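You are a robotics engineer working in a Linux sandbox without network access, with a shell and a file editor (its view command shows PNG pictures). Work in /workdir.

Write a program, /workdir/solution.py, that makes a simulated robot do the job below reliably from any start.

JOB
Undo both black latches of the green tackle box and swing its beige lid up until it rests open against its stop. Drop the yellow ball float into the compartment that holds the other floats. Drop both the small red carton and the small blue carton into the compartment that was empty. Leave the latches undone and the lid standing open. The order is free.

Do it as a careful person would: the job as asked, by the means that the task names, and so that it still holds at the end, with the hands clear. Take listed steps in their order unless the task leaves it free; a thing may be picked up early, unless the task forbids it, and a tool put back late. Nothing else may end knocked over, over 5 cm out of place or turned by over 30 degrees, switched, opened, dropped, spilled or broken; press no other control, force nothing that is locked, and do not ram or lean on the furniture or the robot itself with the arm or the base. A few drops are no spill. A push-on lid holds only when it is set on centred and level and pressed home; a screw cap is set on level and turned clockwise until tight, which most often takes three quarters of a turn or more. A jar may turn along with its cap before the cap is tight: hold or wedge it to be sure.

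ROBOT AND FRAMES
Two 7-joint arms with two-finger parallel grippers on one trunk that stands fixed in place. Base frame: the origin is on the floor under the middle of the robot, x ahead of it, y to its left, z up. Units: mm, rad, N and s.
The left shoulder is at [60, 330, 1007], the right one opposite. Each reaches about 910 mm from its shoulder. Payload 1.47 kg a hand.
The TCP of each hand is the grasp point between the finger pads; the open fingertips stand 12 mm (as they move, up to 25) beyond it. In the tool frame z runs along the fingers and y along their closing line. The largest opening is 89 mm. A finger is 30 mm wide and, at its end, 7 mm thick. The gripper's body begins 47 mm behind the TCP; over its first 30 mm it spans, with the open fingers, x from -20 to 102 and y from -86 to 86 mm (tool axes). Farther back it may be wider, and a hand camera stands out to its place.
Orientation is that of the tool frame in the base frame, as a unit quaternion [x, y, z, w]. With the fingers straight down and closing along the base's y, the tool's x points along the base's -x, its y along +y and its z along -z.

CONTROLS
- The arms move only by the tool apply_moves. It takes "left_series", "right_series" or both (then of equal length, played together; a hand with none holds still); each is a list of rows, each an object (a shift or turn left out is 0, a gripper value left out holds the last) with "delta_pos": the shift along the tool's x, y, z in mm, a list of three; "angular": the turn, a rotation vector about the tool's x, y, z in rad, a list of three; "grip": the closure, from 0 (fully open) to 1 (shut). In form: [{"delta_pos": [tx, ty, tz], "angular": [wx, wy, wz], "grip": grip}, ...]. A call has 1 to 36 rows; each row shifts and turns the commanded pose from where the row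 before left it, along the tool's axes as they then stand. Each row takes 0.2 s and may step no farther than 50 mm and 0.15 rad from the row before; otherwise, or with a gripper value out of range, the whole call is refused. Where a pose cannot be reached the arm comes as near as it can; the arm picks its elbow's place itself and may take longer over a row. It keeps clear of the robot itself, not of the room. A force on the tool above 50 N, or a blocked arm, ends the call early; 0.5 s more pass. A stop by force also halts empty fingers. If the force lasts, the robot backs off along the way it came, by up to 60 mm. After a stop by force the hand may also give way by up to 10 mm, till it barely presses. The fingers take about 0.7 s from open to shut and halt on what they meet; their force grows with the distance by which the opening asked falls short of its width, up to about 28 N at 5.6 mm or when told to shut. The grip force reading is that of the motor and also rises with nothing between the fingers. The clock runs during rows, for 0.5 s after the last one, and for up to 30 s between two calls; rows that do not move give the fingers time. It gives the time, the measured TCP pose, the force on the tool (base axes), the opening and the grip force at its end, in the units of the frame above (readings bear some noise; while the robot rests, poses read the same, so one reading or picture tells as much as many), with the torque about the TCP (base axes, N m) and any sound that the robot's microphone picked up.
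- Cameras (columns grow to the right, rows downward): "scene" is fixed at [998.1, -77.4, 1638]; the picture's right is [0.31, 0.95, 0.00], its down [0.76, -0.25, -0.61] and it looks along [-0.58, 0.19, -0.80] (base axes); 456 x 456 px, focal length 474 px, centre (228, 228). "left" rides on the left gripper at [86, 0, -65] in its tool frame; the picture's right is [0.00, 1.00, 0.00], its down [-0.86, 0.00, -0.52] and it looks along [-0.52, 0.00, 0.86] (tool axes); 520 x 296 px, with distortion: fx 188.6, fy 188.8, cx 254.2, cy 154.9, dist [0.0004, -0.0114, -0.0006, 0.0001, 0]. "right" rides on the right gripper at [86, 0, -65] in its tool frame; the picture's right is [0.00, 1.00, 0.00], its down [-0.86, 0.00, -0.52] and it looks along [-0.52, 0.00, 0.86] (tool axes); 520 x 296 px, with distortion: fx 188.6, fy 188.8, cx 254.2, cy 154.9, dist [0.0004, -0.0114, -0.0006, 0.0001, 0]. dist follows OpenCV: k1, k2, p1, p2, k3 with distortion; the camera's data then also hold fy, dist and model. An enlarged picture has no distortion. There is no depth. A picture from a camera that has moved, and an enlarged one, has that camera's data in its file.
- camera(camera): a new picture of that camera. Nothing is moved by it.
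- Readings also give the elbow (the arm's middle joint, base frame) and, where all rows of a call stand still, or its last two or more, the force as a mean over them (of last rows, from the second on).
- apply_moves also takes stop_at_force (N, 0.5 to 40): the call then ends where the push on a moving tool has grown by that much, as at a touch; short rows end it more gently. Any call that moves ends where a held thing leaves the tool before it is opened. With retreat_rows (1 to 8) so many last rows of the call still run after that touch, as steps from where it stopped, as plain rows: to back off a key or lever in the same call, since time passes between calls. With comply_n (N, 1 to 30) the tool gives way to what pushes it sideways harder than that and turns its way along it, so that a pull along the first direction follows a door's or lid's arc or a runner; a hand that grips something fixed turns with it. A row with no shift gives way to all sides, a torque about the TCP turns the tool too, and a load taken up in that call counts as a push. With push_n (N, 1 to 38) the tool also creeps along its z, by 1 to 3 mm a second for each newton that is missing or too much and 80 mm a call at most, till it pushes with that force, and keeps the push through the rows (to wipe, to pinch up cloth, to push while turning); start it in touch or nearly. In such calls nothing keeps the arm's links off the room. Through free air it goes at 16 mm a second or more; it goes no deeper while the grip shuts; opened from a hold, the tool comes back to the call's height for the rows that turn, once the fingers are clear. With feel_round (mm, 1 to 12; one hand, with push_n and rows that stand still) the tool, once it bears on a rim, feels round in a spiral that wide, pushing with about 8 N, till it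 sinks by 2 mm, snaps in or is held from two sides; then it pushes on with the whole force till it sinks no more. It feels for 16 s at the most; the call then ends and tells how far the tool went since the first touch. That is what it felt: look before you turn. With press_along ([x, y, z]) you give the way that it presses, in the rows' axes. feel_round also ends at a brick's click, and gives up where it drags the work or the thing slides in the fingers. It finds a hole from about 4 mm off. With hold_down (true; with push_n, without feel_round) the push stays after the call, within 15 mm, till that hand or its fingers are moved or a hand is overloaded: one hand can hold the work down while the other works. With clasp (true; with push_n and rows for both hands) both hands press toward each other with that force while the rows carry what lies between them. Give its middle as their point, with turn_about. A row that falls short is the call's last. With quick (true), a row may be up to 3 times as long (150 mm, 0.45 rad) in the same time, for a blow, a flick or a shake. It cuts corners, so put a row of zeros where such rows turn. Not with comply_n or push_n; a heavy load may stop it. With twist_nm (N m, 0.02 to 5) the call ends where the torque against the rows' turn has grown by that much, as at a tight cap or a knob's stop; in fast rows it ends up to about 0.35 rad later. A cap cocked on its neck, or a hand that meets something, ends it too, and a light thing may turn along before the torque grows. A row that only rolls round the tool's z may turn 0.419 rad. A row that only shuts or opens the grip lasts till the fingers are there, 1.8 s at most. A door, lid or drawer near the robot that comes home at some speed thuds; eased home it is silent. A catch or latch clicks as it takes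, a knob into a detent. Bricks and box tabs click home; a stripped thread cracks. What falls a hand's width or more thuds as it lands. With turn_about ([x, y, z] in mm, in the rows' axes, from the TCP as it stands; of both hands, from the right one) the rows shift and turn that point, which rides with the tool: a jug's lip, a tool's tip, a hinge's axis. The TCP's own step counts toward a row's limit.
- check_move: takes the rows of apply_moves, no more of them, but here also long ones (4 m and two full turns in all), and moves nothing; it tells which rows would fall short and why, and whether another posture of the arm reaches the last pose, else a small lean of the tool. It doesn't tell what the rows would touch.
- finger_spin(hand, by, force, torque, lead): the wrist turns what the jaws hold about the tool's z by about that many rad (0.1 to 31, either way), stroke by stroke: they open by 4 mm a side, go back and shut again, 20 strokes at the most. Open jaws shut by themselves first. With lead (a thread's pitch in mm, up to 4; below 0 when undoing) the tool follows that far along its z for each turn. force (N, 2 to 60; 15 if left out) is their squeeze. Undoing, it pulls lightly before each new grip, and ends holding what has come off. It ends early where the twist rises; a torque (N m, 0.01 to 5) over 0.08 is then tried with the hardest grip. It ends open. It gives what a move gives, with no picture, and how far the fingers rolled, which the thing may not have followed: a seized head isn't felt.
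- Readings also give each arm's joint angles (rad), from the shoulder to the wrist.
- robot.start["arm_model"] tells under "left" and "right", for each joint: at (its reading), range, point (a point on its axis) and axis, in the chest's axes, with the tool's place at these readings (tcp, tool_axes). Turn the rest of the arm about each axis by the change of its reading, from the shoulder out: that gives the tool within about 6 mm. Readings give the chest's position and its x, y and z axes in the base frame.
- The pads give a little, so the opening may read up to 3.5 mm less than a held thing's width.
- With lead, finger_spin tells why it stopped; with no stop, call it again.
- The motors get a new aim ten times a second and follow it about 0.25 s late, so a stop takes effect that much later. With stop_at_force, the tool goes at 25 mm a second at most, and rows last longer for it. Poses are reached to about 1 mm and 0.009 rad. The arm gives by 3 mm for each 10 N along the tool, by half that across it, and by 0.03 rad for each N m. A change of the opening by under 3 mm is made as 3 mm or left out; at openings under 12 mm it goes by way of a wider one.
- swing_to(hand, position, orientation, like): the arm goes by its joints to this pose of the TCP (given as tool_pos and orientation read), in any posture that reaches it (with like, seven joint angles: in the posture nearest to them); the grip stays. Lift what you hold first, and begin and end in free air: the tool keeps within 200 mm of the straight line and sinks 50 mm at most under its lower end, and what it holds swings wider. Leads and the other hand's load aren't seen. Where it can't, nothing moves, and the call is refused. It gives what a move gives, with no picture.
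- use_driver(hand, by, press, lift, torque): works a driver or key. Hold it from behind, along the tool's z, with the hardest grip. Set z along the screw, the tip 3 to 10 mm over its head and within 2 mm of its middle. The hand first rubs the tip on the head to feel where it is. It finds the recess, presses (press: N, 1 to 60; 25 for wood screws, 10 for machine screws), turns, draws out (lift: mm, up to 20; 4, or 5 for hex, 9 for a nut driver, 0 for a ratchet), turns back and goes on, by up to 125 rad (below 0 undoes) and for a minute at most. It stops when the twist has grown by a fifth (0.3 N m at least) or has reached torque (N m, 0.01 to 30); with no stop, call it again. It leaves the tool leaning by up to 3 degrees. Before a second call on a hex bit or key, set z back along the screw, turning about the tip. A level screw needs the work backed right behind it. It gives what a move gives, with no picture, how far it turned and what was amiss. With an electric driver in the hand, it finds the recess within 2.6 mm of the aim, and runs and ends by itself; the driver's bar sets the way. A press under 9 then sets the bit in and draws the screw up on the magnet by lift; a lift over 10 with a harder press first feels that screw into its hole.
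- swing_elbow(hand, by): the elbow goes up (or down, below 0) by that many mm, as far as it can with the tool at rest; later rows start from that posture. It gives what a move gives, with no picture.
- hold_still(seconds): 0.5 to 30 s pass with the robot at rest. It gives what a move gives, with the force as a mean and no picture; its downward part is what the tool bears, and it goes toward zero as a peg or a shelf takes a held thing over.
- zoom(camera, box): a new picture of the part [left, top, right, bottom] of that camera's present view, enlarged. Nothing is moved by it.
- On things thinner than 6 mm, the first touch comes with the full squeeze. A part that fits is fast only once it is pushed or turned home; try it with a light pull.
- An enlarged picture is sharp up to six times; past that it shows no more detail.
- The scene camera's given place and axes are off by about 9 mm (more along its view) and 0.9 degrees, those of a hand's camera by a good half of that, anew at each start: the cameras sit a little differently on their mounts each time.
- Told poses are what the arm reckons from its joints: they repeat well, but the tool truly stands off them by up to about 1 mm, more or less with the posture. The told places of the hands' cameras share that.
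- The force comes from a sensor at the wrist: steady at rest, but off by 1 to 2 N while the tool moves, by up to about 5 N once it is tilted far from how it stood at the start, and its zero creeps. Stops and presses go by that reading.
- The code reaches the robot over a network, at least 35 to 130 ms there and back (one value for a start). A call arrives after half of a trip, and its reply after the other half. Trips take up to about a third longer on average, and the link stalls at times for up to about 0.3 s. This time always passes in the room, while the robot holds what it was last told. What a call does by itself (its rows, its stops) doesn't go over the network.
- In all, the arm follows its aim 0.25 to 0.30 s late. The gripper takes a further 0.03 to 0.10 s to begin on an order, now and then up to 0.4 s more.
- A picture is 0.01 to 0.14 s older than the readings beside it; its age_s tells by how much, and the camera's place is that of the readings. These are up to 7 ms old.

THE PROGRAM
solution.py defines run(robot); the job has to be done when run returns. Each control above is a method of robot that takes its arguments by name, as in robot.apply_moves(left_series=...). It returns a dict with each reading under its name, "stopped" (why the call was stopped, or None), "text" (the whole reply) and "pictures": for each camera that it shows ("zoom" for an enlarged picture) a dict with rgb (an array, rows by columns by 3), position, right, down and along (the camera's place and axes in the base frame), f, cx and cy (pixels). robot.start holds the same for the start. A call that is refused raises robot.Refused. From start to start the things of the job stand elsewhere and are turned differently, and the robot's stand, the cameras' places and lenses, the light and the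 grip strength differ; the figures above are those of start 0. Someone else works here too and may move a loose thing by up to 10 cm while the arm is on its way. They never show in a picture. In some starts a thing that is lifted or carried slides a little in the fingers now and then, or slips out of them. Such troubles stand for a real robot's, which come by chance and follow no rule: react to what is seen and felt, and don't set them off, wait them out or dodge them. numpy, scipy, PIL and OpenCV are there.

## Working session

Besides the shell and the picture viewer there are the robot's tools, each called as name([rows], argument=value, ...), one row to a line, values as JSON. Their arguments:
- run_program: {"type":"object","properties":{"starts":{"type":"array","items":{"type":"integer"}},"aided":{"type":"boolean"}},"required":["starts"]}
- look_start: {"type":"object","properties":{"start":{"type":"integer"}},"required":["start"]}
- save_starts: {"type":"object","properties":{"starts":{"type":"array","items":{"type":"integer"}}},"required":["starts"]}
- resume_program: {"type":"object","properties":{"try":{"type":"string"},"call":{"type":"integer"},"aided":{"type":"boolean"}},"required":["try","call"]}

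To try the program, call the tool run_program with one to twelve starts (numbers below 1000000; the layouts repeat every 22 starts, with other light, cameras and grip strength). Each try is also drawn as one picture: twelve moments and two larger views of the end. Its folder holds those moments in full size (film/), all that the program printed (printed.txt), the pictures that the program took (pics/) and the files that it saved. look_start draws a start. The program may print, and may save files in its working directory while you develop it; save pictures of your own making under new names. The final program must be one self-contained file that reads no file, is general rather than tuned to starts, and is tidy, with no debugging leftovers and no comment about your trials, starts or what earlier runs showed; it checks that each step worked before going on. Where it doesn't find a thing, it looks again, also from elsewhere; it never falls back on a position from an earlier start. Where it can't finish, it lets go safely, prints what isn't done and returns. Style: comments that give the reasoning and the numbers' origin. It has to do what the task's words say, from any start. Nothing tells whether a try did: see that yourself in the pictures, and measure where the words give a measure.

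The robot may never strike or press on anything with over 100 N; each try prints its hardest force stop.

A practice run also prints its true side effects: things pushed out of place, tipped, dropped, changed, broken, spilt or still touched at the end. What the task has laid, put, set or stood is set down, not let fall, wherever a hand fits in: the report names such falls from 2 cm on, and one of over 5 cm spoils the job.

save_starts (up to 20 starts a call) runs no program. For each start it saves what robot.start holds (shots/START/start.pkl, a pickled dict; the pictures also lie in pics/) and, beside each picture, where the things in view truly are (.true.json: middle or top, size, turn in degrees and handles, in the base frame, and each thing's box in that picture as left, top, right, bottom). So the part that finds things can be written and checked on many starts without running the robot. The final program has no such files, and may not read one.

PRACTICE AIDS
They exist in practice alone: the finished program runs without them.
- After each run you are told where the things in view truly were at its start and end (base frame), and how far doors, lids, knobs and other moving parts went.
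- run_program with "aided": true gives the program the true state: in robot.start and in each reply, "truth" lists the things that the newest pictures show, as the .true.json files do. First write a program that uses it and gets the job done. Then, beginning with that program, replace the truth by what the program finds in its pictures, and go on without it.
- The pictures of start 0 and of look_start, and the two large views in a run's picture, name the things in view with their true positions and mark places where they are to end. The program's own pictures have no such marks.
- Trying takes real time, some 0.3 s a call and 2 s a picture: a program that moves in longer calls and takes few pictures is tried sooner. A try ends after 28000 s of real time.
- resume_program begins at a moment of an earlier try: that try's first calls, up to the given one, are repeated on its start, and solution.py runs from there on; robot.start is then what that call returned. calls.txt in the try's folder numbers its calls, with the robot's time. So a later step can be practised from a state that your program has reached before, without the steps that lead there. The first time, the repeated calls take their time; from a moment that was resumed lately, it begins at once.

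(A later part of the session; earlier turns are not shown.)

```bash
cd /workdir && cat src/b_vision.py
```

```text
# ------------------------------------------------------------------------------------- seeing
# Colours are judged by log(red / green) and log(blue / green), after a white balance on the
# grey room: shade does not change these. The limits lie about midway between the table (0, 0)
# and the colour, which is given beside each.

GLARE = 165  # the table stays darker than this grey level; a lamp's glare whites out any paint
# Outlines match by about 0.95 in an open view, 0.9 next to the fingers, 0.7 if a float shows a sliver.
SURE, CLEAR, LIKELY = 0.86, 0.8, 0.55


def beige(red, blue):  # (0.0, -0.17)
    return (np.abs(red) < 0.11) & (blue < -0.08) & (blue > -0.35)


def green(red, blue):  # (-0.25, -0.15)
    return (red < -0.10) & (blue < 0.06)


def yellow(red, blue):  # (0.1, -1.6)
    return (np.abs(red) < 0.3) & (blue < -0.6)


def carton_red(red, blue):  # (0.9, -0.15), paler where the white print blurs into it
    return (red > 0.33) & (blue > -0.55)


def carton_blue(red, blue):  # (-0.7, 0.5)
    return (red < -0.2) & (blue > 0.17)


def float_paint(red, blue):  # any strong warm colour: red, orange, yellow
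    return red - blue > 0.6


def tints(rgb):
    logs = np.log(rgb + 7.0)  # the offset keeps the grain of black pixels from counting as colour
    return logs[..., 0] - logs[..., 1], logs[..., 2] - logs[..., 1]


class Eye:
    """What is learnt about one camera: its colour cast and how it sits on its mount."""

    def __init__(self, data):
        rgb = data["rgb"].reshape(-1, 3).astype(float)
        rgb = rgb[(rgb.min(1) > 30) & (rgb.max(1) < 245)]
        self.white = np.median(rgb / rgb[:, 1:2], axis=0)
        self.mount = np.zeros(6)  # shift and turn in the camera's own axes
        self.doubt = 10.0  # how far a sight line may be off at the fingers


class Picture:
    def __init__(self, data, eye, screens=()):
        """screens: solids that ride with the camera and hide part of the room."""
        self.eye, self.screens = eye, list(screens)
        self.rgb = (data["rgb"] / eye.white).astype(np.float32)
        self.told = Frame(data["position"], np.column_stack([data["right"], data["down"], data["along"]]))
        self.focal = np.array([data["f"], data.get("fy", data["f"])])
        self.centre = np.array([data["cx"], data["cy"]]) - 0.5  # as an array index
        self.dist = np.array(data.get("dist", np.zeros(5)), float)

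    def camera(self, mount=None):
        mount = self.eye.mount if mount is None else mount
        return self.told @ Frame(mount[:3], turn(*mount[3:]))

    def pixels(self, points, mount=None):
        local = self.camera(mount).into(points)
        # The lens formula holds only near the field of view; clipped points still land outside it.
        x, y = (np.clip(local[..., i] / np.maximum(local[..., 2], 1.0), -1.7, 1.7) for i in (0, 1))
        k1, k2, p1, p2, k3 = self.dist
        r = x * x + y * y
        gain = 1 + r * (k1 + r * (k2 + r * k3))
        bent = np.stack([x * gain + 2 * p1 * x * y + p2 * (r + 2 * x * x),
                         y * gain + 2 * p2 * x * y + p1 * (r + 2 * y * y)], -1)
        return bent * self.focal + self.centre

    def on_plane(self, pixels, height):
        """Where the sight lines through these pixels meet a level plane."""
        pixels = np.asarray(pixels, float)
        bent = ((pixels - self.centre) / self.focal).reshape(-1, 1, 2)
        flat = cv2.undistortPoints(bent, np.eye(3), self.dist).reshape(pixels.shape)
        camera = self.camera()
        rays = np.concatenate([flat, np.ones_like(flat[..., :1])], -1) @ camera.axes.T
        return camera.place + rays * (height - camera.place[2]) / np.minimum(rays[..., 2:], -1e-3)

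    def sees(self, points, solids=()):
        pixels = self.pixels(points)
        seen = np.all((pixels > 1) & (pixels < np.array(self.rgb.shape[1::-1]) - 2), axis=-1)
        for solid in self.screens:
            seen &= ~solid.hides(self.camera().place, points, self.eye.doubt)
        for solid in solids:
            seen &= ~solid.hides(self.camera().place, points, 0.5)
        return seen

    def colours(self, points):
        """The colours at a two-dimensional array of points."""
        return cv2.remap(self.rgb, self.pixels(points).astype(np.float32), None, cv2.INTER_LINEAR)

    def votes(self, points, colour, solids=()):
        """1 where a point has the colour, -1 where it has not, 0 where it cannot be seen."""
        return np.where(colour(*tints(self.colours(points))), 1.0, -1.0) * self.sees(points, solids)


def plane(xs, ys, height):
    """A two-dimensional array of points; rows follow x."""
    x, y = np.meshgrid(xs, ys, indexing="ij")
    return np.stack([x, y, np.full(x.shape, float(height))], -1)


def box_top(is_open):
    """The colour that the box shows from above, and at what height."""
    return (green, RIM) if is_open else (beige, LID_TOP)


def search_box(pictures, table_heights, is_open):
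    """The box's rough frame, or None: the best box-sized rectangle in a view from above."""
    colour, rise = box_top(is_open)
    cell, band = 5.0, 20.0
    xs, ys = np.arange(300, 1000, cell), np.arange(-600, 600, cell)  # all that the arms reach
    around = plane(np.arange(-200, 201, cell), np.arange(-200, 201, cell), 0)
    best, best_score = None, 0.4  # a perfect match scores 1
    for table in table_heights:
        votes = sum(picture.votes(plane(xs, ys, table + rise), colour) for picture in pictures)
        votes = np.sign(votes).astype(np.float32)
        for heading in range(-40, 41, 4):
            beyond = (np.abs(around @ turn(z=heading))[..., :2] - (HALF_DEPTH, HALF_WIDTH)).max(-1)
            inside, ring = beyond < 0, (beyond >= 0) & (beyond < band)
            scores = cv2.filter2D(votes, -1, (inside / inside.sum() - ring / ring.sum()) / 2)
            i, j = np.unravel_index(scores.argmax(), scores.shape)
            if scores[i, j] > best_score:
                best, best_score = level(xs[i], ys[j], table, heading), scores[i, j]
    return best


def outline_marks(picture, frame, is_open, reach):
    """Short pieces of the box's outline, and where the picture shows each of them.

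    The outline is that of the lid or, once that is up, of the green body. Returns the pieces'
    middles (box frame), the pixels, the outward directions in the picture and how many pieces
    are in view. reach is how many pixels to either side are searched.
    """
    along = np.arange(-135.0, 136, 15)
    front = along[(is_open | (np.abs(along) > 40)) & (np.abs(np.abs(along) - LATCH_Y) > 27)]  # no tab or latch
    back = [] if is_open else along  # the foot of the open lid would be taken for the back rim
    pieces = np.array([(HALF_DEPTH, y, 1, 0) for y in back] + [(-HALF_DEPTH, y, -1, 0) for y in front]
                      + [(x, side * HALF_WIDTH, 0, side) for x in np.arange(-67.5, 68, 15) for side in (1, -1)])
    # A side that faces the camera adds its lower edge to the outline, any other its upper one.
    facing = np.sum((frame.into(picture.camera().place)[:2] - pieces[:, :2]) * pieces[:, 2:], axis=1) > 0
    low, high = (0.0, RIM) if is_open else (RIM, LID_TOP)
    middles = np.column_stack([pieces[:, :2], np.where(facing, low, high)])
    ways = np.column_stack([-pieces[:, 3], pieces[:, 2], np.zeros(len(pieces))])
    points = frame.out(middles[:, None] + ways[:, None] * np.linspace(-7, 7, 9)[:, None])
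    pixels, seen = picture.pixels(points), picture.sees(points).all(1)
    normals = (pixels[:, -1] - pixels[:, 0])[:, ::-1] * (1, -1)
    normals /= np.linalg.norm(normals, axis=1, keepdims=True) + 1e-9
    normals *= np.sign(np.sum((pixels[:, 4] - picture.pixels(frame.place + high * UP)) * normals, 1))[:, None]

    offsets = np.arange(-reach - 3, reach + 3.1, 0.25)
    across = (pixels[:, :, None] + normals[:, None, None] * offsets[:, None])[..., ::-1]
    profiles = np.stack([map_coordinates(picture.rgb[..., c], np.moveaxis(across, -1, 0), mode="nearest").mean(1)
                         for c in range(3)], -1)
    if is_open:  # shadows and inner edges have more contrast than the outline, but no change of tint
        slopes = -gaussian_filter1d(profiles[..., 1] - profiles[..., 0], 4, axis=1, order=1)
    elif reach > 2:  # far off, only the lid's own colour tells its edge from others
        slopes = -gaussian_filter1d(profiles[..., 1] - profiles[..., 2], 4, axis=1, order=1)
    else:  # close by, the whole contrast is sharper
        slopes = np.linalg.norm(gaussian_filter1d(profiles, 2, axis=1, order=1), axis=-1)
    slopes, offsets = slopes[:, 12:-12], offsets[12:-12]
    found = offsets[slopes.argmax(1)]
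    good = seen & (np.abs(found) < reach) & (slopes.max(1) > 0.25)  # a grey level per pixel
    return middles[good], (pixels[:, 4] + normals * found[:, None])[good], normals[good], seen.sum()


def fit_box(pictures, guess, is_open, calibrate=False):
    """The box's frame to about a millimetre, or None if the outline is not where guessed.

    With calibrate, the table's height and the cameras' mounts are fitted too: a mount error
    turns with the hand, so pictures from different sides tell it apart from the box's place.
    """
    eyes = list({id(picture.eye): picture.eye for picture in pictures}.values())
    values = np.concatenate([guess.place, [guess.heading()]] + [eye.mount for eye in eyes])
    mount_spread = np.tile([6, 6, 6, 0.6, 0.6, 0.6], len(eyes))  # from the robot's data sheet
    free = np.arange(len(values)) if calibrate else np.array([0, 1, 3])

    def misses(trial):
        values[free] = trial
        frame, mounts = level(*values[:4]), values[4:].reshape(-1, 6)
        return [np.sum((picture.pixels(frame.out(middles), mounts[eyes.index(picture.eye)]) - found) * normals, 1)
                for picture, (middles, found, normals, _) in zip(pictures, marks)]

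    for reach in (14, 8, 4, 2, 1.5):
        marks = [outline_marks(picture, level(*values[:4]), is_open, reach) for picture in pictures]
        if sum(len(mark[0]) for mark in marks) < 12:
            return None
        best = least_squares(lambda trial: np.concatenate(misses(trial) + [0.3 * values[4:] / mount_spread]),
                             values[free], loss="soft_l1", f_scale=0.4).x
        agree = np.abs(np.concatenate(misses(best))) < 1.0
        for eye, mount in zip(eyes, values[4:].reshape(-1, 6)):
            eye.mount = mount.copy()
    frame, (colour, rise) = level(*values[:4]), box_top(is_open)
    top = frame.out(plane(np.arange(-75, 76, 10), np.arange(-145, 146, 10), rise))
    on_ends = np.abs(np.concatenate([mark[0][:, 1] for mark in marks])) == HALF_WIDTH
    if (sum(picture.votes(top, colour).sum() for picture in pictures) > 0
            and agree.sum() > 0.6 * sum(mark[3] for mark in marks)
            and min(sum(agree & on_ends), sum(agree & ~on_ends)) >= 5):
        return frame
    return None


def box_has_moved(picture, box):
    """Whether the open box's green fits its silhouette better a little to one side."""
    cell = 3.0
    points = box.frame.out(plane(np.arange(-250, 251, cell), np.arange(-320, 321, cell), RIM))
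    votes, eye = picture.votes(points, green), picture.camera().place

    def area(shift):
        return cell ** 2 * votes[box.body().hides(eye - shift, eye - shift + 10 * (points - eye), 0)].sum()

    best = max(area(np.array([x, y, 0])) for x, y in product(range(-24, 25, 12), repeat=2))
    return best - area(np.zeros(3)) > 400  # a strip of 4 by 50, which counts twice


def covered(picture, solids):
    """The pixels that these solids would cover."""
    canvas = np.zeros(picture.rgb.shape[:2], np.uint8)
    for solid in solids:
        hull = cv2.convexHull(np.rint(picture.pixels(solid.corners()) * 16).astype(np.int32))
        cv2.fillConvexPoly(canvas, hull, 1, shift=4)
    return canvas > 0


def best_angle(picture, votes, solids_at, angles):
    """The angle at which a hinged part would cover the most votes."""
    return angles[np.argmax([votes[covered(picture, solids_at(angle))].sum() for angle in angles])]


def lid_angle(picture, box):
    rows, columns = picture.rgb.shape[:2]
    pixels = plane(np.arange(rows), np.arange(columns), 0)[..., 1::-1]
    clear = picture.sees(picture.on_plane(pixels, box.frame.place[2]))
    votes = np.where(beige(*tints(cv2.blur(picture.rgb, (3, 3)))), 1, -1) * clear
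    return best_angle(picture, votes, box.lid_solids, np.arange(0.0, 115))


def latch_angle(picture, box, side):
    """A latch shows against the box by its lack of colour. Against the table it is about 0.4 times
    as bright, but shadows and its own sheen make that the weaker evidence."""
    ahead = box.frame.out(plane(np.arange(-150, -90, 3), side * LATCH_Y + np.arange(-70, 70, 3), 0))
    table = picture.colours(ahead).mean(2)[picture.sees(ahead)]
    if not len(table):
        return box.latches[side]
    light, tint = picture.rgb.mean(2), tints(picture.rgb)
    grey = ~green(*tint) & ~beige(*tint) & (light < GLARE)
    votes = np.where(covered(picture, [box.body(), box.lid_solids(box.lid)[0]]),
                     np.where(grey, 1.0, -1.0), np.where(light < 0.7 * np.median(table), 0.4, -0.4))
    return best_angle(picture, votes, lambda angle: box.latch_solids(side, angle), np.arange(0, LATCH_STOP + 1, 5))


class Thing:
    """A loose thing: its colour, the ways it can lie, and where it was last seen or put."""

    def __init__(self, name, colour, shapes):
        self.name, self.colour, self.shapes = name, colour, shapes
        self.solid = None
        self.match = 0.0  # how well a picture has confirmed that solid
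        self.missed = []  # the solids as which it has been looked for in vain


BALL_RADIUS, BALL_STEM = 15.0, 7.0  # the floats, as measured; the stem stands along a float's z
BALL = [Solid(Frame(), (0, 0, 0), BALL_RADIUS)]
CARTON = [Solid(Frame(), half) for half in ((26, 18, 10), (26, 10, 18), (18, 10, 26))]  # 52 x 36 x 20
SPHERE = Solid(Frame(), (0, 0, 0), 1.0).surface(0.1)


def stem_of(ball):
    return Solid(ball.frame @ Frame((0, 0, BALL_RADIUS + BALL_STEM - 4)), (0, 0, 0), 4.0)


def blobs(picture, thing, table):
    """The places of patches that have a thing's colour and roughly its size."""
    mask = cv2.morphologyEx(thing.colour(*tints(picture.rgb)).astype(np.uint8), cv2.MORPH_CLOSE, np.ones((3, 3)))
    size = 2 * np.linalg.norm(thing.shapes[0].half) + 2 * thing.shapes[0].radius
    places = []
    for contour in cv2.findContours(mask, cv2.RETR_EXTERNAL, cv2.CHAIN_APPROX_SIMPLE)[0]:
        middle, radius = cv2.minEnclosingCircle(contour)
        place = picture.on_plane(middle, table + 12)
        across = 2 * radius * picture.camera().into(place)[2] / picture.focal[0]
        if radius > 2 and 0.45 * size < across < 1.8 * size and picture.sees(place):
            places.append(place)
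    return places


class Patch:
    """A thing's patch of colour round a point, against which outlines are tried."""

    CELL, CELLS = 0.6, 200  # a square of 120 mm that faces the camera

    def __init__(self, picture, colour, point, box=None):
        self.eye = picture.camera().place
        sight = point - self.eye
        self.depth = np.linalg.norm(sight)
        self.face = Frame(self.eye, Rotation.align_vectors([sight], [UP])[0].as_matrix())
        steps = (np.arange(self.CELLS) - self.CELLS / 2) * self.CELL
        points, off_middle = self.face.out(plane(steps, steps, self.depth)), np.hypot(*np.meshgrid(steps, steps))
        colours, in_view = picture.colours(points), picture.sees(points)
        if box and colour is carton_red:  # the red floats would pass for part of the carton
            for ball in box.float_solids():
                in_view &= ~self.outline(ball.frame.place + (BALL_RADIUS + 3) * SPHERE)

        painted = (colour(*tints(colours)) & in_view).astype(np.uint8)
        painted = cv2.morphologyEx(painted, cv2.MORPH_OPEN, np.ones((3, 3)))
        labels = cv2.connectedComponents(cv2.dilate(painted, np.ones((7, 7))))[1] * painted
        self.painted = labels == 1 + np.bincount(labels[off_middle < 24], minlength=2)[1:].argmax()
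        cells = np.argwhere(self.painted)
        self.middle = self.face.out([*(cells.mean(0) - self.CELLS / 2) * self.CELL, self.depth]) if len(cells) else None
        # Wood and cork pass for red and yellow at a stretch; a part of the true paint passes even if paled.
        paled = colour(*((1.0 if colour is carton_blue else 0.6) * tint for tint in tints(colours)))
        self.vivid = len(cells) > 0 and paled[self.painted].mean() > 0.2

        # Only what lies nearer than the thing can hide it.
        upper = self.eye + (points - self.eye) * (point[2] + 5 - self.eye[2]) / (points[..., 2:] - self.eye[2])
        self.clear, light = in_view & picture.sees(upper, box.solids() if box else ()), colours.mean(-1)
        self.seen = self.clear & (light < GLARE) | (painted > 0)
        self.hull = self.fill(cells)  # the things are convex: this closes up their print
        # A float's white half is about 1.4 times as bright as the table round it.
        self.white = self.clear & ~self.painted & (light > 1.15 * np.percentile(light[abs(off_middle - 36) < 6], 70))

    def fill(self, cells):
        canvas = np.zeros((self.CELLS, self.CELLS), np.uint8)
        if len(cells):
            cv2.fillConvexPoly(canvas, cv2.convexHull(np.rint(cells[:, ::-1] * 16).astype(np.int32)), 1, shift=4)
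        return canvas > 0

    def outline(self, points):
        local = self.face.into(points)
        slopes = np.clip(local[:, :2] / np.maximum(local[:, 2:], 1.0), -2, 2)
        return self.fill(slopes * self.depth / self.CELL + self.CELLS / 2)

    def counts(self, solid, seen):
        """For a thing that lies like this, how many cells bear it out, lack it, are left over and are hidden."""
        outline = self.outline(paint(solid, self.eye))
        parts = [(outline, self.hull & seen, seen)]
        if solid.radius and solid.frame.axes[:, 2] @ (self.eye - solid.frame.place) < 0:
            white = self.outline(ball_half(solid, self.eye, -1))  # it has rolled over: its paint is a crescent
            parts = [(outline & ~white, self.painted, seen), (white, self.white, self.clear)]
        cells = [(part & found, part & view & ~found, part & ~view) for part, found, view in parts]
        shown, lacking, hidden = np.sum([[np.count_nonzero(mask) for mask in masks] for masks in cells], axis=0)
        return shown, lacking, np.count_nonzero(parts[0][1] & ~parts[0][0]), hidden

    def lacks(self, solid):
        """The share of a thing that nothing hides and yet is not to be seen, be it for glare."""
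        shown, lacking, _, hidden = self.counts(solid, self.clear)
        return lacking / (shown + lacking + hidden + 1)

    def match(self, solid):
        """Overlap over union, 0 to 1. What is hidden counts a little against it: a corner is poor evidence."""
        shown, lacking, left_over, hidden = self.counts(solid, self.seen)
        return shown / (shown + lacking + left_over + 0.25 * hidden + 1)

    def centred(self, solid):
        """The solid shifted on its level so that its paint lies behind the patch's middle."""
        middle, sight = paint(solid, self.eye).mean(0), self.middle - self.eye
        return solid.within(Frame(self.eye + sight * (middle[2] - self.eye[2]) / sight[2] - middle))


def ball_half(ball, eye, sign):
    """The points that an eye sees of a float's painted half (1) or of its white half (-1)."""
    shown = (sign * SPHERE @ ball.frame.axes[:, 2] >= 0) & (SPHERE @ (eye - ball.frame.place) > ball.radius)
    return ball.frame.place + ball.radius * SPHERE[shown]


def paint(solid, eye):
    """Points whose outline is that of a thing's coloured part."""
    if not solid.radius:
        return solid.corners()
    stem = stem_of(solid)
    return np.concatenate([ball_half(solid, eye, 1), stem.frame.place + stem.radius * SPHERE[::40]])


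def climb(score, steps):
    """The small values that score best, and that score."""
    start = np.zeros(len(steps))
    found = minimize(lambda values: -score(values), start, method="Nelder-Mead",
                     options={"initial_simplex": np.vstack([start, np.diag(steps)]), "xatol": 0.2, "fatol": 0.002})
    return found.x, -found.fun


def settle(patches, solid, ground):
    """Shift and turn a solid till it matches best: (match, solid). With one picture it stays
    on its level; several also give its height and, for a carton, its tilt."""
    steps = np.array([3, 3, 3, 20, 20, 0] if solid.radius else [3, 3, 3, 10, 10, 6])
    if len(patches) == 1:
        steps[[2] if solid.radius else [2, 3, 4]] = 0

    def moved(values):
        change = np.zeros(6)
        change[steps > 0] = values
        return solid.moved(change[:3], change[3:])

    def score(values):  # the small costs leave it upright on the ground unless the pictures show otherwise
        trial = moved(values)
        cost = 0.001 * min(trial.tilt(), 25) + 0.005 * min(abs(trial.bottom() - ground), 12)
        return np.mean([patch.match(trial) for patch in patches]) - cost

    values, match = climb(score, steps[steps > 0])
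    return match, moved(values)


CARTON_TURNS = [turn(z=heading) for heading in range(0, 180, 10)]
BALL_TURNS = [turn(z=heading) @ turn(y=tilt)  # upright, or rolled over until the stem props it
              for tilt, step in ((0, 360), (55, 60), (105, 30), (130, 30)) for heading in range(0, 360, step)]


def first_fits(patch, thing, ground):
    """(match, solid) for each way in which a thing could lie on the ground to give this patch."""
    fits = []
    for shape in thing.shapes if patch.vivid else ():
        place = (*patch.middle[:2], ground + shape.half[2] + shape.radius)
        turns = BALL_TURNS if shape.radius else CARTON_TURNS
        starts = [patch.centred(shape.within(Frame(place, axes))) for axes in turns]
        best = sorted(starts, key=patch.match)
        fits += [settle([patch], solid, ground) for solid in ([starts[0], *best[-2:]] if shape.radius else best[-1:])]
    return fits


def fit_thing(pictures, thing, point, box):
    """How a thing lies near a point: how well that matches the pictures, and its solid."""
    patches = [Patch(picture, thing.colour, point, box) for picture in pictures]
    ground = box.ground_at(point)
    fits = [fit for patch in patches for fit in first_fits(patch, thing, ground)]
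    for _ in range(2 if len(patches) > 1 else 0):  # twice, as a search in six dimensions tends to halt early
        fits = [settle(patches, solid, ground) for _, solid in fits]
    return max(fits, key=lambda fit: fit[0], default=(0.0, None))


def apart(solid, other):
    """How far the corners of one estimate of a thing lie from those of another."""
    if solid.radius:
        return np.linalg.norm(solid.frame.place - other.frame.place)
    return np.linalg.norm(solid.corners()[:, None] - other.corners(), axis=-1).min(1).max()


def refit(picture, thing, box):
    """The small shift by which a picture corrects a thing's place, or None if that place is bare."""
    known = thing.solid
    patch = Patch(picture, thing.colour, known.frame.place, box)
    if patch.lacks(known) > 0.7:  # glare on its top, or the hand's shadow, takes up to two thirds
        return None
    match, solid = settle([patch], known, known.bottom())
    # Two good views differ by up to 8 mm; a larger shift is more likely a misfit.
    return solid.frame.place - known.frame.place if match > CLEAR and apart(solid, known) < 12 else np.zeros(3)


def sightings(picture, thing, box):
    """(match, solid) for all that looks like the thing within the arms' reach, the best first."""
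    fits = []
    for place in blobs(picture, thing, box.frame.place[2]):
        if 300 < place[0] < 900 and abs(place[1]) < 700:
            match, solid = fit_thing([picture], thing, place, box)
            could_be_float = thing.colour is carton_red and box.bay_at(place) is not None
            rival = fit_thing([picture], Thing("red float", carton_red, BALL), place, box)[0] if could_be_float else 0
            if match > max(LIKELY, rival):
                fits.append((match, solid))
    return sorted(fits, key=lambda fit: -fit[0])


def slid_load(picture, thing, pose, load):
    """How a thing sits between the pads, in the tool frame, if it has clearly slid; else None.

    Flat pads leave it free only to slide along them and to tilt about the closing line.
    """
    def colour(red, blue):  # the sheen on its top halves a carton's blue, and nothing behind it is bluish
        gain = 2 if thing.colour is carton_blue else 1
        return thing.colour(gain * red, gain * blue)

    patch = Patch(picture, colour, pose.out(load.frame.place))

    def slid(values):
        return load.moved((values[0], 0, values[1]), (0, values[2], 0))

    def score(values):  # the small cost leaves alone what the picture does not show
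        cost = 0.006 * np.linalg.norm(values[:2]) + (0.0006 if load.radius else 0.004) * abs(values[2])
        held = values[1] < 13  # the tips reach about this far past a thing's upper edge
        return held * patch.match(slid(values).within(pose)) - cost

    rough = max(plane(np.arange(-24, 25, 4), np.arange(0, 13, 4), 0).reshape(-1, 3), key=score)
    best = slid(rough + climb(lambda values: score(rough + values), (4, 4, 25 if load.radius else 8))[0])
    # The fit of a load that has not moved is off by up to 6 mm.
    return best if patch.match(best.within(pose)) > CLEAR and apart(best, load) > 6 else None


def bay_contents(picture, box, bay):
    """The floats in a compartment as solids, and the share of its floor that is not bare."""
    xs, ys = np.arange(-BAY_HALF[0], BAY_HALF[0] + 1), bay + np.arange(-BAY_HALF[1], BAY_HALF[1] + 1)
    inner = box.frame.out(plane(xs[6:-6], ys[6:-6], FLOOR + 5))
    bare = picture.votes(inner, green, box.wall_solids())
    taken = cv2.morphologyEx((bare < 0).astype(np.uint8), cv2.MORPH_OPEN, np.ones((5, 5)))

    points = box.frame.out(plane(xs, ys, FLOOR + BALL_RADIUS))
    painted = (picture.votes(points, float_paint, box.wall_solids()) > 0).astype(np.float32)
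    disc = cv2.getStructuringElement(cv2.MORPH_ELLIPSE, (int(2 * BALL_RADIUS) + 1,) * 2).astype(np.float32)
    floats = []
    while True:
        cover = cv2.filter2D(painted, -1, disc / disc.sum(), borderType=cv2.BORDER_CONSTANT)
        if cover.max() < 0.4:  # a float on its side still shows half a disc of paint
            return floats, taken.sum() / max(1, np.count_nonzero(bare))
        row, column = np.unravel_index(cover.argmax(), cover.shape)
        cv2.circle(painted, (int(column), int(row)), int(BALL_RADIUS) + 5, 0, -1)
        _, solid = fit_thing([picture], Thing("float", float_paint, BALL), points[row, column], box)
        if solid is not None:
            floats.append(solid)
```

```bash
cd /workdir && cat src/c_hand.py; cat dev/harness.py
```

```text
# ------------------------------------------------------------------------------------ the arms

MAX_ROWS, ROW_STEP, ROW_TURN = 36, 45.0, 8.0  # a little under the limits of apply_moves
CARRY_STEP = 25.0  # 125 mm a second: what slips out at this speed is not flung far
ELBOW_UP = [0, -0.2, 0, 2.0, 0, 1.5, -2.3]  # joint angles (rad) of an arm that lies in an upright plane
SQUEEZE = 5.0  # the opening asked lies this far under a thing's width: 12 N on a carton, of 28 in full
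TOUCH = 3.0  # the least push that stands clear of the force reading's 1 to 2 N of error


class Dropped(Trouble):
    """What the hand held has left it."""


def tool_axes(spin, lean=(0.0, 0.0)):
    """Fingers down, spun about the vertical, then leant so that they point along lean (x, y)."""
    return turn(x=lean[1], y=-lean[0]) @ turn(z=spin) @ DOWN


def viewpoint(target, distance, spin, lean):
    """The pose that shows a target in the part of the hand camera's picture above the fingers,
    which is about 20 degrees off their direction."""
    axes = tool_axes(spin, lean)
    return Frame(target - axes @ (turn(y=-20) @ UP * distance + CAMERA_PLACE), axes)


class Hand:
    def __init__(self, robot, name):
        self.robot, self.name = robot, name
        self.side = 1 if name == "left" else -1
        self.shoulder = np.add(robot.start["chest position"], robot.start["arm_model"][name]["point"][0])
        # At rest the hand is clear of the other arm and the table, and the wrist is well off its stop.
        self.rest = Frame(self.shoulder + (340, 0, 100), tool_axes(45 * self.side))
        self.eye = Eye(robot.start["pictures"][name])
        self.load = None  # the solid that it holds, in the tool frame
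        self.read(robot.start)
        self.aim = self.pose  # rows count from the commanded pose, which is not reported

    def read(self, reply):
        axes = Rotation.from_quat(reply[self.name + "_orientation"]).as_matrix()
        self.pose = Frame(reply[self.name + "_tool_pos"], axes)
        self.opening = reply[self.name + "_gripper_width"]
        self.joints = reply[self.name + "_joint angles"]

    def send(self, rows, **how):
        reply = self.robot.apply_moves(**{self.name + "_series": rows}, **how)
        self.read(reply)
        return reply["stopped"]

    def unfold(self):
        """Go to rest with the elbow up."""
        try:
            self.read(self.robot.swing_to(hand=self.name, position=self.rest.place.tolist(), like=ELBOW_UP,
                                          orientation=Rotation.from_matrix(self.rest.axes).as_quat().tolist()))
            self.aim = self.pose
        except self.robot.Refused:
            self.move(self.rest)

    def is_twisted(self):
        """Whether the upper arm is tipped backward and turned aside, as at the start or after long
        spins. From there the first joint meets its stop before the hand gets across the middle."""
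        return self.joints[1] < -0.2 and abs(self.joints[0]) > 0.9

    def solids(self):
        return [solid.within(self.pose) for solid in finger_solids(self.opening) + HAND_BODY]

    def points(self, opening=None):
        cloud = hand_points(round(self.opening if opening is None else opening))
        return cloud if self.load is None else np.concatenate([cloud, self.load.surface(6)])

    def attitude(self, axes):
        """Lean (x, y) and spin as tool_axes takes them. The spin is counted within the wrist's own
        range (see least_spin), so that a turn from one attitude to another never crosses its stop."""
        flat = axes[:2, 2]
        lean = flat / (np.linalg.norm(flat) + 1e-12) * np.degrees(np.arccos(np.clip(-axes[2, 2], -1, 1)))
        spin = Frame(axes=turn(x=lean[1], y=-lean[0]).T @ axes @ DOWN).heading()
        middle = 120 * self.side
        return np.array([*lean, (spin - middle + 180) % 360 - 180 + middle])

    def outward(self, point):
        """The level direction from the shoulder; fingers that lean this way reach farther."""
        way = (point - self.shoulder)[:2]
        return way / np.linalg.norm(way)

    def least_spin(self, places):
        """By the arm's model, the wrist is 7 degrees from its stop when the hand's camera is on the
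        shoulder's side. From there the left hand spins to the left, the right one to the right."""
        way = places - self.shoulder
        return self.side * np.degrees(np.arctan2(way[..., 1], way[..., 0])) + 5

    def may_reach(self, places, axes):
        """A quick guess, which check_move has to confirm. By the arm's model the wrist lies 247
        behind the TCP and 76 to the side, and 649 from the shoulder at the most."""
        wrist = places - 247 * axes[:, 2] - self.shoulder
        along = wrist @ axes[:, 2]
        across = np.linalg.norm(wrist - along[..., None] * axes[:, 2], axis=-1)
        spun = self.side * self.attitude(axes)[2] - self.least_spin(places)
        return (np.hypot(along, across - 76) < 636) & (spun > 0) & (spun < 270)

    def steps(self, way, step, swing):
        """The poses from the present aim through those of way, in steps of at most this size."""
        poses = [self.aim]
        for goal in way:
            start, first = poses[-1].place, self.attitude(poses[-1].axes)
            shift, change = goal.place - start, self.attitude(goal.axes) - first
            count = max(np.linalg.norm(shift) / step, (np.hypot(*change[:2]) + abs(change[2])) / swing)
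            for share in np.linspace(0, 1, int(count) + 2)[1:]:
                *lean, spin = first + share * change
                poses.append(Frame(start + share * shift, tool_axes(spin, lean)))
        return poses

    def rows(self, way, step, swing):
        poses = self.steps(way, step, swing)
        moves = [before.inverse() @ after for before, after in zip(poses, poses[1:])]
        return [{"delta_pos": move.place.tolist(), "angular": Rotation.from_matrix(move.axes).as_rotvec().tolist()}
                for move in moves]

    def reaches(self, *way):
        rows = self.rows(way, 250, 30)
        try:
            return "every row is in reach" in self.robot.check_move(**{self.name + "_series": rows})["text"]
        except self.robot.Refused:
            return False

    def move(self, *way, step=ROW_STEP, opening=None, touch=None):
        """Go through these poses. Returns whether a push of touch newtons ended the move."""
        rows = self.rows(way, min(step, CARRY_STEP) if self.load else step, ROW_TURN)
        if opening is not None:
            rows[0]["grip"] = float(np.clip(1 - opening / FULL_OPENING, 0, 1))
        how = {} if touch is None else {"stop_at_force": touch}
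        for first in range(0, len(rows), MAX_ROWS):
            stopped = self.send(rows[first:first + MAX_ROWS], **how)
            if stopped:
                break
        off = np.linalg.norm(self.pose.place - way[-1].place)
        arrived = not stopped and off < 2.5 and angle_between(self.pose.axes, way[-1].axes) < 1.2
        self.aim = way[-1] if arrived else self.pose
        if stopped and "left the tool" in stopped:
            raise Dropped(f"it slipped out of the {self.name} hand")
        if stopped and (touch is None or "as much as was asked" not in stopped):
            raise Trouble(f"the {self.name} arm was stopped: {stopped}")
        if not stopped and off > 45:  # less than that is the give of an arm that has been pressing
            raise Trouble(f"the {self.name} arm fell {off:.0f} mm short")
        return bool(stopped)

    def follow(self, way, opening=None):
        """Each leg is a call of its own, as the arm would cut the corners between them."""
        for pose in way:
            if np.linalg.norm(pose.place - self.aim.place) > 0.5 or pose is way[-1]:
                self.move(pose, opening=opening)

    def grip(self, opening):
        self.send([{"grip": float(np.clip(1 - opening / FULL_OPENING, 0, 1))}])

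    def pinches(self, width):
        """Whether fingers that were told to squeeze a thing of this width have halted on it, or on its stem."""
        return width - SQUEEZE + 1.5 < self.opening < width + BALL_STEM + 2

    def photo(self, others=()):
        data = self.robot.camera(camera=self.name)["pictures"][self.name]
        fingers = [solid.within(self.pose) for solid in finger_solids(self.opening)]
        return Picture(data, self.eye, fingers + list(others))


# ------------------------------------------------------------------------- choosing the grips

ROOMY, TIGHT = 8.0, 2.0  # clearances: places are known to about 2 mm, so 8 is as good as any
RELEASE = 8.0  # how far the fingers open to let go
SKIM, CARRY_RISE = 12.0, RIM + 20  # how high the underside of a load stays over the table, and over the box


def cheapest_first(options, judge):
    """Yield results in order of cost, judging no more options than needed.

    options are (cost, arguments); judge(*arguments) gives (further cost, result) or None.
    """
    heap = [(cost, number, False, arguments) for number, (cost, arguments) in enumerate(options)]
    heapq.heapify(heap)
    while heap:
        cost, number, judged, item = heapq.heappop(heap)
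        if judged:
            yield item
        elif verdict := judge(*item):
            heapq.heappush(heap, (cost + verdict[0], number, True, verdict[1]))


def cramp(gap):
    """The cost of a narrow clearance; one unit of cost is about 8 degrees of lean."""
    return np.where(gap < TIGHT, np.inf, 1.5 * np.maximum(0, ROOMY - gap))


class Grasp:
    def __init__(self, pose, width, opening, way_out):
        self.pose, self.width, self.opening, self.way_out = pose, width, opening, way_out
        self.ready = pose.backed(60)

    def shift(self, by):
        self.pose, self.way_out = self.pose.shifted(by), [pose.shifted(by) for pose in self.way_out]


def way_out_from(solid, box):
    """The shifts that lift a thing to the carrying height, out from under a latch if need be."""
    column = solid.surface(6) + np.arange(0, 60, 6)[:, None, None] * UP
    latches = [part for side, angle in box.latches.items() for part in box.latch_solids(side, angle)]
    out = np.zeros(3)
    while box.bay_at(solid.frame.place) is None and min(part.distance(column + out).min() for part in latches) < 4:
        out -= 5 * box.frame.axes[:, 0]
    top = out + (box.frame.place[2] + CARRY_RISE - solid.bottom()) * UP
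    return [out + 3 * UP, top] if out.any() else [top]


def grasps(hand, solid, box, space):
    """Ways to grip a thing, the plainest and roomiest first."""
    size = solid.half + solid.radius
    ground = box.ground_at(solid.frame.place)
    shifts = way_out_from(solid, box)
    sweep = np.concatenate([np.linspace(a, b, 8) for a, b in zip([np.zeros(3)] + shifts, shifts)])

    def judge(flat, width, stem, pitch, roll, slide, slack, shallow):
        axes = flat @ turn(y=pitch) @ turn(x=roll)
        shut, wide = round(width + abs(stem)), round(width + abs(stem) + 2 * slack)
        # The tips go 10 mm past the thing's middle, but stay 3.5 mm off the ground.
        pose = Frame(solid.frame.place + flat @ (slide, stem / 2, 0), axes).backed(tip_length(shut) - 10 + shallow)
        short = max(0, (ground + 3.5 - pose.out(hand_points(shut))[:, 2].min()) / -axes[2, 2])
        pose = pose.backed(short)
        if short + shallow > (6 if solid.radius else size[2] + 3) or not hand.may_reach(pose.place, axes):
            return None
        way_in = pose.out(hand_points(wide)) - np.arange(0, 61, 12)[:, None, None] * axes[:, 2]
        gap = min(space.gap(way_in).min(), space.gap(pose.out(hand_points(shut)) + sweep[:, None]).min())
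        if gap < TIGHT:
            return None
        return float(cramp(gap)), Grasp(pose, width, wide, [pose.shifted(shift) for shift in shifts])

    options = []
    for spin in range(0, 360, 15 if solid.radius else 90):
        flat = (box.frame if solid.radius else solid.frame).axes @ turn(z=spin) @ DOWN
        length, width = 2 * (size[:2] if spin % 180 == 0 else size[1::-1])
        stem = 0.0  # how far a fallen float's stem stands out toward the one pad or the other
        if solid.radius:
            reach = (stem_of(solid).surface(2) - solid.frame.place) @ flat[:, 1]
            stem = max(reach.max() - solid.radius, 0) + min(reach.min() + solid.radius, 0)
        plain = abs(hand.attitude(flat)[2] - 90 * hand.side) / 120 + width / 16 + abs(stem) / 2
        slides = [slide for slide in (0, 6, -6, 12, -12, 17, -17) if abs(slide) <= length / 2 - 9]
        shallows = (0, 6) if solid.radius else [shallow for shallow in (0, 10, 18, 26) if shallow <= size[2]]
        for pitch, roll, slide, slack, shallow in product((0, 12, -12, 24, -24, 36, -36), (0, 14, -14, 28, -28),
                                                          slides, (9, 5, 3), shallows):
            cost = plain + abs(pitch) / 8 + abs(roll) / 4 + abs(slide) / 3 + (9 - slack) * 0.75 + shallow / 2
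            options.append((cost, (flat, width, stem, pitch, roll, slide, slack, shallow)))
    return cheapest_first(options, judge)


def landings(hand, load, width, box, bay, space, leave_room):
    """Poses in which to let go of a load in a compartment, the best first.

    The open linkage is wider than a compartment, so the fingers must close roughly along it.
    Walls and neighbours all stand on the floor: where the last pose is clear, so is the way down.
    With leave_room the load goes to the far end, since another is to follow.
    """
    spots = plane(np.arange(-64, 65, 4), bay + np.arange(-32, 33, 4), FLOOR).reshape(-1, 3)
    wish = 0.13 * (64 - spots[:, 0]) if leave_room else 0.005 * np.abs(spots[:, 0])
    spots = box.frame.out(spots)
    upright = load.frame.axes.T  # tool axes in which the load stands level
    if load.radius and upright[2, 2] > -0.85:  # a float that had fallen over stays so
        upright = DOWN
    surface, fingers = load.surface(6) - load.frame.place, hand_points(round(width + RELEASE)) - load.frame.place

    def judge(spin, lean, fall):
        axes = turn(x=lean[1], y=-lean[0]) @ turn(z=spin) @ upright
        body, cloud = surface @ axes.T, fingers @ axes.T
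        middles = spots + (fall - min(body[:, 2].min(), cloud[:, 2].min() - 2)) * UP
        places = middles - axes @ load.frame.place
        cost = np.where(hand.may_reach(places, axes), wish, np.inf)
        gap = space.gap(middles[:, None] + body)
        fit = np.isfinite(cost + cramp(gap))
        gap[fit] = np.minimum(gap[fit], space.gap(middles[fit, None] + cloud))
        cost += cramp(gap) - 0.05 * gap + 0.05 * Space.FAR
        return (cost.min(), Frame(places[cost.argmin()], axes)) if np.isfinite(cost.min()) else None

    ways = [hand.outward(spots.mean(0)), *(box.frame.axes[:2, :2] @ way for way in ((1, 0), (0, 1), (0, -1)))]
    leans = [np.zeros(2)] + [way * angle for way in ways for angle in (8, 16, 24)]
    along = box.frame.heading() + 90 * hand.side - hand.attitude(upright)[2]
    options = [(abs(skew) / 30 + np.linalg.norm(lean) / 8 + (fall - 1) / 4, (along + skew, lean, fall))
               for skew, lean, fall in product(range(-45, 46, 15), leans, (1, 7, 13))]
    return cheapest_first(options, judge)




# ===== practice harness (never part of the final file) =====
import pickle, traceback, time
np.set_printoptions(precision=1, suppress=True, linewidth=200)
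LOG = open('log.txt', 'w'); STATE = {'truth': {}, 't': 0, 'pics': [], 'n': 0}
def log(*a):
    LOG.write('%5.0f #%d ' % (STATE['t'], STATE['n']) + ' '.join(str(x) for x in a) + '\n'); LOG.flush()
class Spy:
    def __init__(s, r): s._r = r; s.start = r.start; s.Refused = r.Refused
    def __getattr__(s, k):
        f = getattr(s._r, k)
        def g(**kw):
            STATE['n'] += 1
            r = f(**kw); STATE['t'] = r.get('time_s') or STATE['t']
            if r.get('truth'):
                STATE['truth'] = r['truth']
            if k == 'apply_moves':
                h = 'left' if 'left_series' in kw else 'right'
                extra = [l[:110] for l in r['text'].split('\n') if not l.startswith(('left', 'right', 'chest', 'time'))]
                log('  mv', h[0], len(kw[h + '_series']), r[h + '_tool_pos'], 'F', r[h + '_wrist_force'], 'w', r[h + '_gripper_width'], r[h + '_grip_force'], 'q', np.array(r[h + '_joint angles'][:3]), extra or '')
            if k == 'check_move' and 'every row is in' not in r['text']: log('  CHECK', r['text'][:200])
            return r
        return g
def tr(name): return [t for t in STATE['truth'] if t['name'] == name]
NAMES = {'yellow float': 'fishing float', 'blue carton': 'carton of swivels', 'red carton': 'carton of snaps'}
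def err(thing, solid):
    c = tr(NAMES.get(thing.name, 'fishing float'))
    if not c or solid is None: return '?'
    t = min(c, key=lambda t: np.linalg.norm(solid.frame.place - t['centre']))
    return 'err %s yaw %.0f tilt %s' % (solid.frame.place - t['centre'] + (0, 0, 3 * (solid.radius > 0)), 0 if solid.radius else (solid.frame.heading() - t['yaw'] + 90) % 180 - 90, (round(solid.tilt()), t.get('tilt')))
def wrap(owner, name, after=None, before=None):
    f = owner[name] if isinstance(owner, dict) else getattr(owner, name)
    def g(*a, **k):
        if before: before(*a, **k)
        r = f(*a, **k)
        if after: after(r, *a, **k)
        return r
    if isinstance(owner, dict): owner[name] = g
    else: setattr(owner, name, g)
def _box(r, job, pic):
    b = job.box; T = {t['name']: t for t in STATE['truth']}
    log('BOX', r, b.frame.place, '%.1f' % b.frame.heading(), 'lid', b.lid, 'latch', [int(v) for v in b.latches.values()], '| true', [T[k].get('now') for k in ('tackle box lid', 'left tackle box latch', 'right tackle box latch') if k in T],
        'hinge err', b.hinge(0).place - T['tackle box lid']['pivot'] if 'tackle box lid' in T else '')
wrap(Job, 'measure_box', _box)
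wrap(Job, 'calibrate', lambda r, j, v, g: log('CAL', r, g.place, j.box.frame.place, [h.eye.mount for h in j.hands.values()]))
wrap(globals(), 'bay_contents', lambda r, p, b, bay: log('BAY', bay, '%.3f' % r[1], [err(Thing('', 0, 0), s) for s in r[0]]))
wrap(globals(), 'sightings', lambda r, p, t, b: r and log('  seen', t.name, [('%.2f' % m, s.frame.place.round().tolist(), int(s.half[2])) for m, s in r], err(t, r[0][1])))
wrap(Job, 'locate', lambda r, j, t, *a: log('LOCATED', t.name, t.solid.frame.place, '%.2f' % t.match, err(t, t.solid), 'bay', j.box.bay_at(t.solid.frame.place)))
wrap(Job, 'choose_grasp', lambda r, j, t: log('GRASP', r[0].name, r[1].pose.place, r[0].attitude(r[1].pose.axes), r[1].width, r[1].opening, len(r[1].way_out)))
wrap(Job, 'choose_landing', lambda r, j, h, t, load, *a: log('LANDING', r and (j.box.frame.into(load.within(r).frame.place), h.attitude(r.axes))))
wrap(globals(), 'slid_load', lambda r, p, t, pose, load: log('LOAD', r and ('SLID', r.frame.place - load.frame.place, 'apart %.1f' % apart(r, load), err(t, r.within(pose))), '| prior', err(t, load.within(pose))))
wrap(globals(), 'refit', lambda r, p, t, b: log('PRE', r, err(t, t.solid)))
wrap(globals(), 'fit_thing', lambda r, p, t, *a: len(p) > 1 and log('  JOINT', len(p), '%.2f' % r[0], r[1] and (r[1].half.tolist(), round(r[1].tilt())), err(t, r[1])))
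wrap(Job, 'low_way', lambda r, *a: log('LOW', r and len(r)))
for n in ('undo_latch', 'pull_latch', 'raise_lid', 'push_lid', 'review', 'take_back', 'read_bays', 'stow', 'pick', 'put', 'lower', 'release'):
    wrap(Job, n, before=lambda *a, n=n, **k: log('>>', n))
wrap(globals(), 'box_has_moved', lambda r, *a: log('BOXCHECK', r))
def _keep(r, hand, *a):
    STATE['pics'].append(dict(n=STATE['n'], hand=hand.name, rgb=(r.rgb * r.eye.white).round().astype(np.uint8), told=(r.told.place, r.told.axes), focal=r.focal, centre=r.centre, dist=r.dist,
                              pose=(hand.pose.place, hand.pose.axes), opening=hand.opening, mount=r.eye.mount.copy(), white=r.eye.white, truth=STATE['truth'],
                              box=JOB[0].box and (JOB[0].box.frame.place, JOB[0].box.frame.axes, JOB[0].box.lid, dict(JOB[0].box.latches)),
                              floats=JOB[0].box and [(s.frame.place, s.frame.axes) for s in JOB[0].box.floats]))
wrap(Hand, 'photo', _keep)
JOB = []
wrap(Job, '__init__', lambda r, j, robot: JOB.append(j))
_print = print
def print(*a): log('PRINT', *a); _print(*a)
_run = run
def run(robot):
    STATE['truth'] = robot.start.get('truth') or []
    try: _run(Spy(robot))
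    except BaseException: log(traceback.format_exc()); _print(traceback.format_exc()[-600:])
    pickle.dump(STATE['pics'], open('pics.pkl', 'wb'))
```

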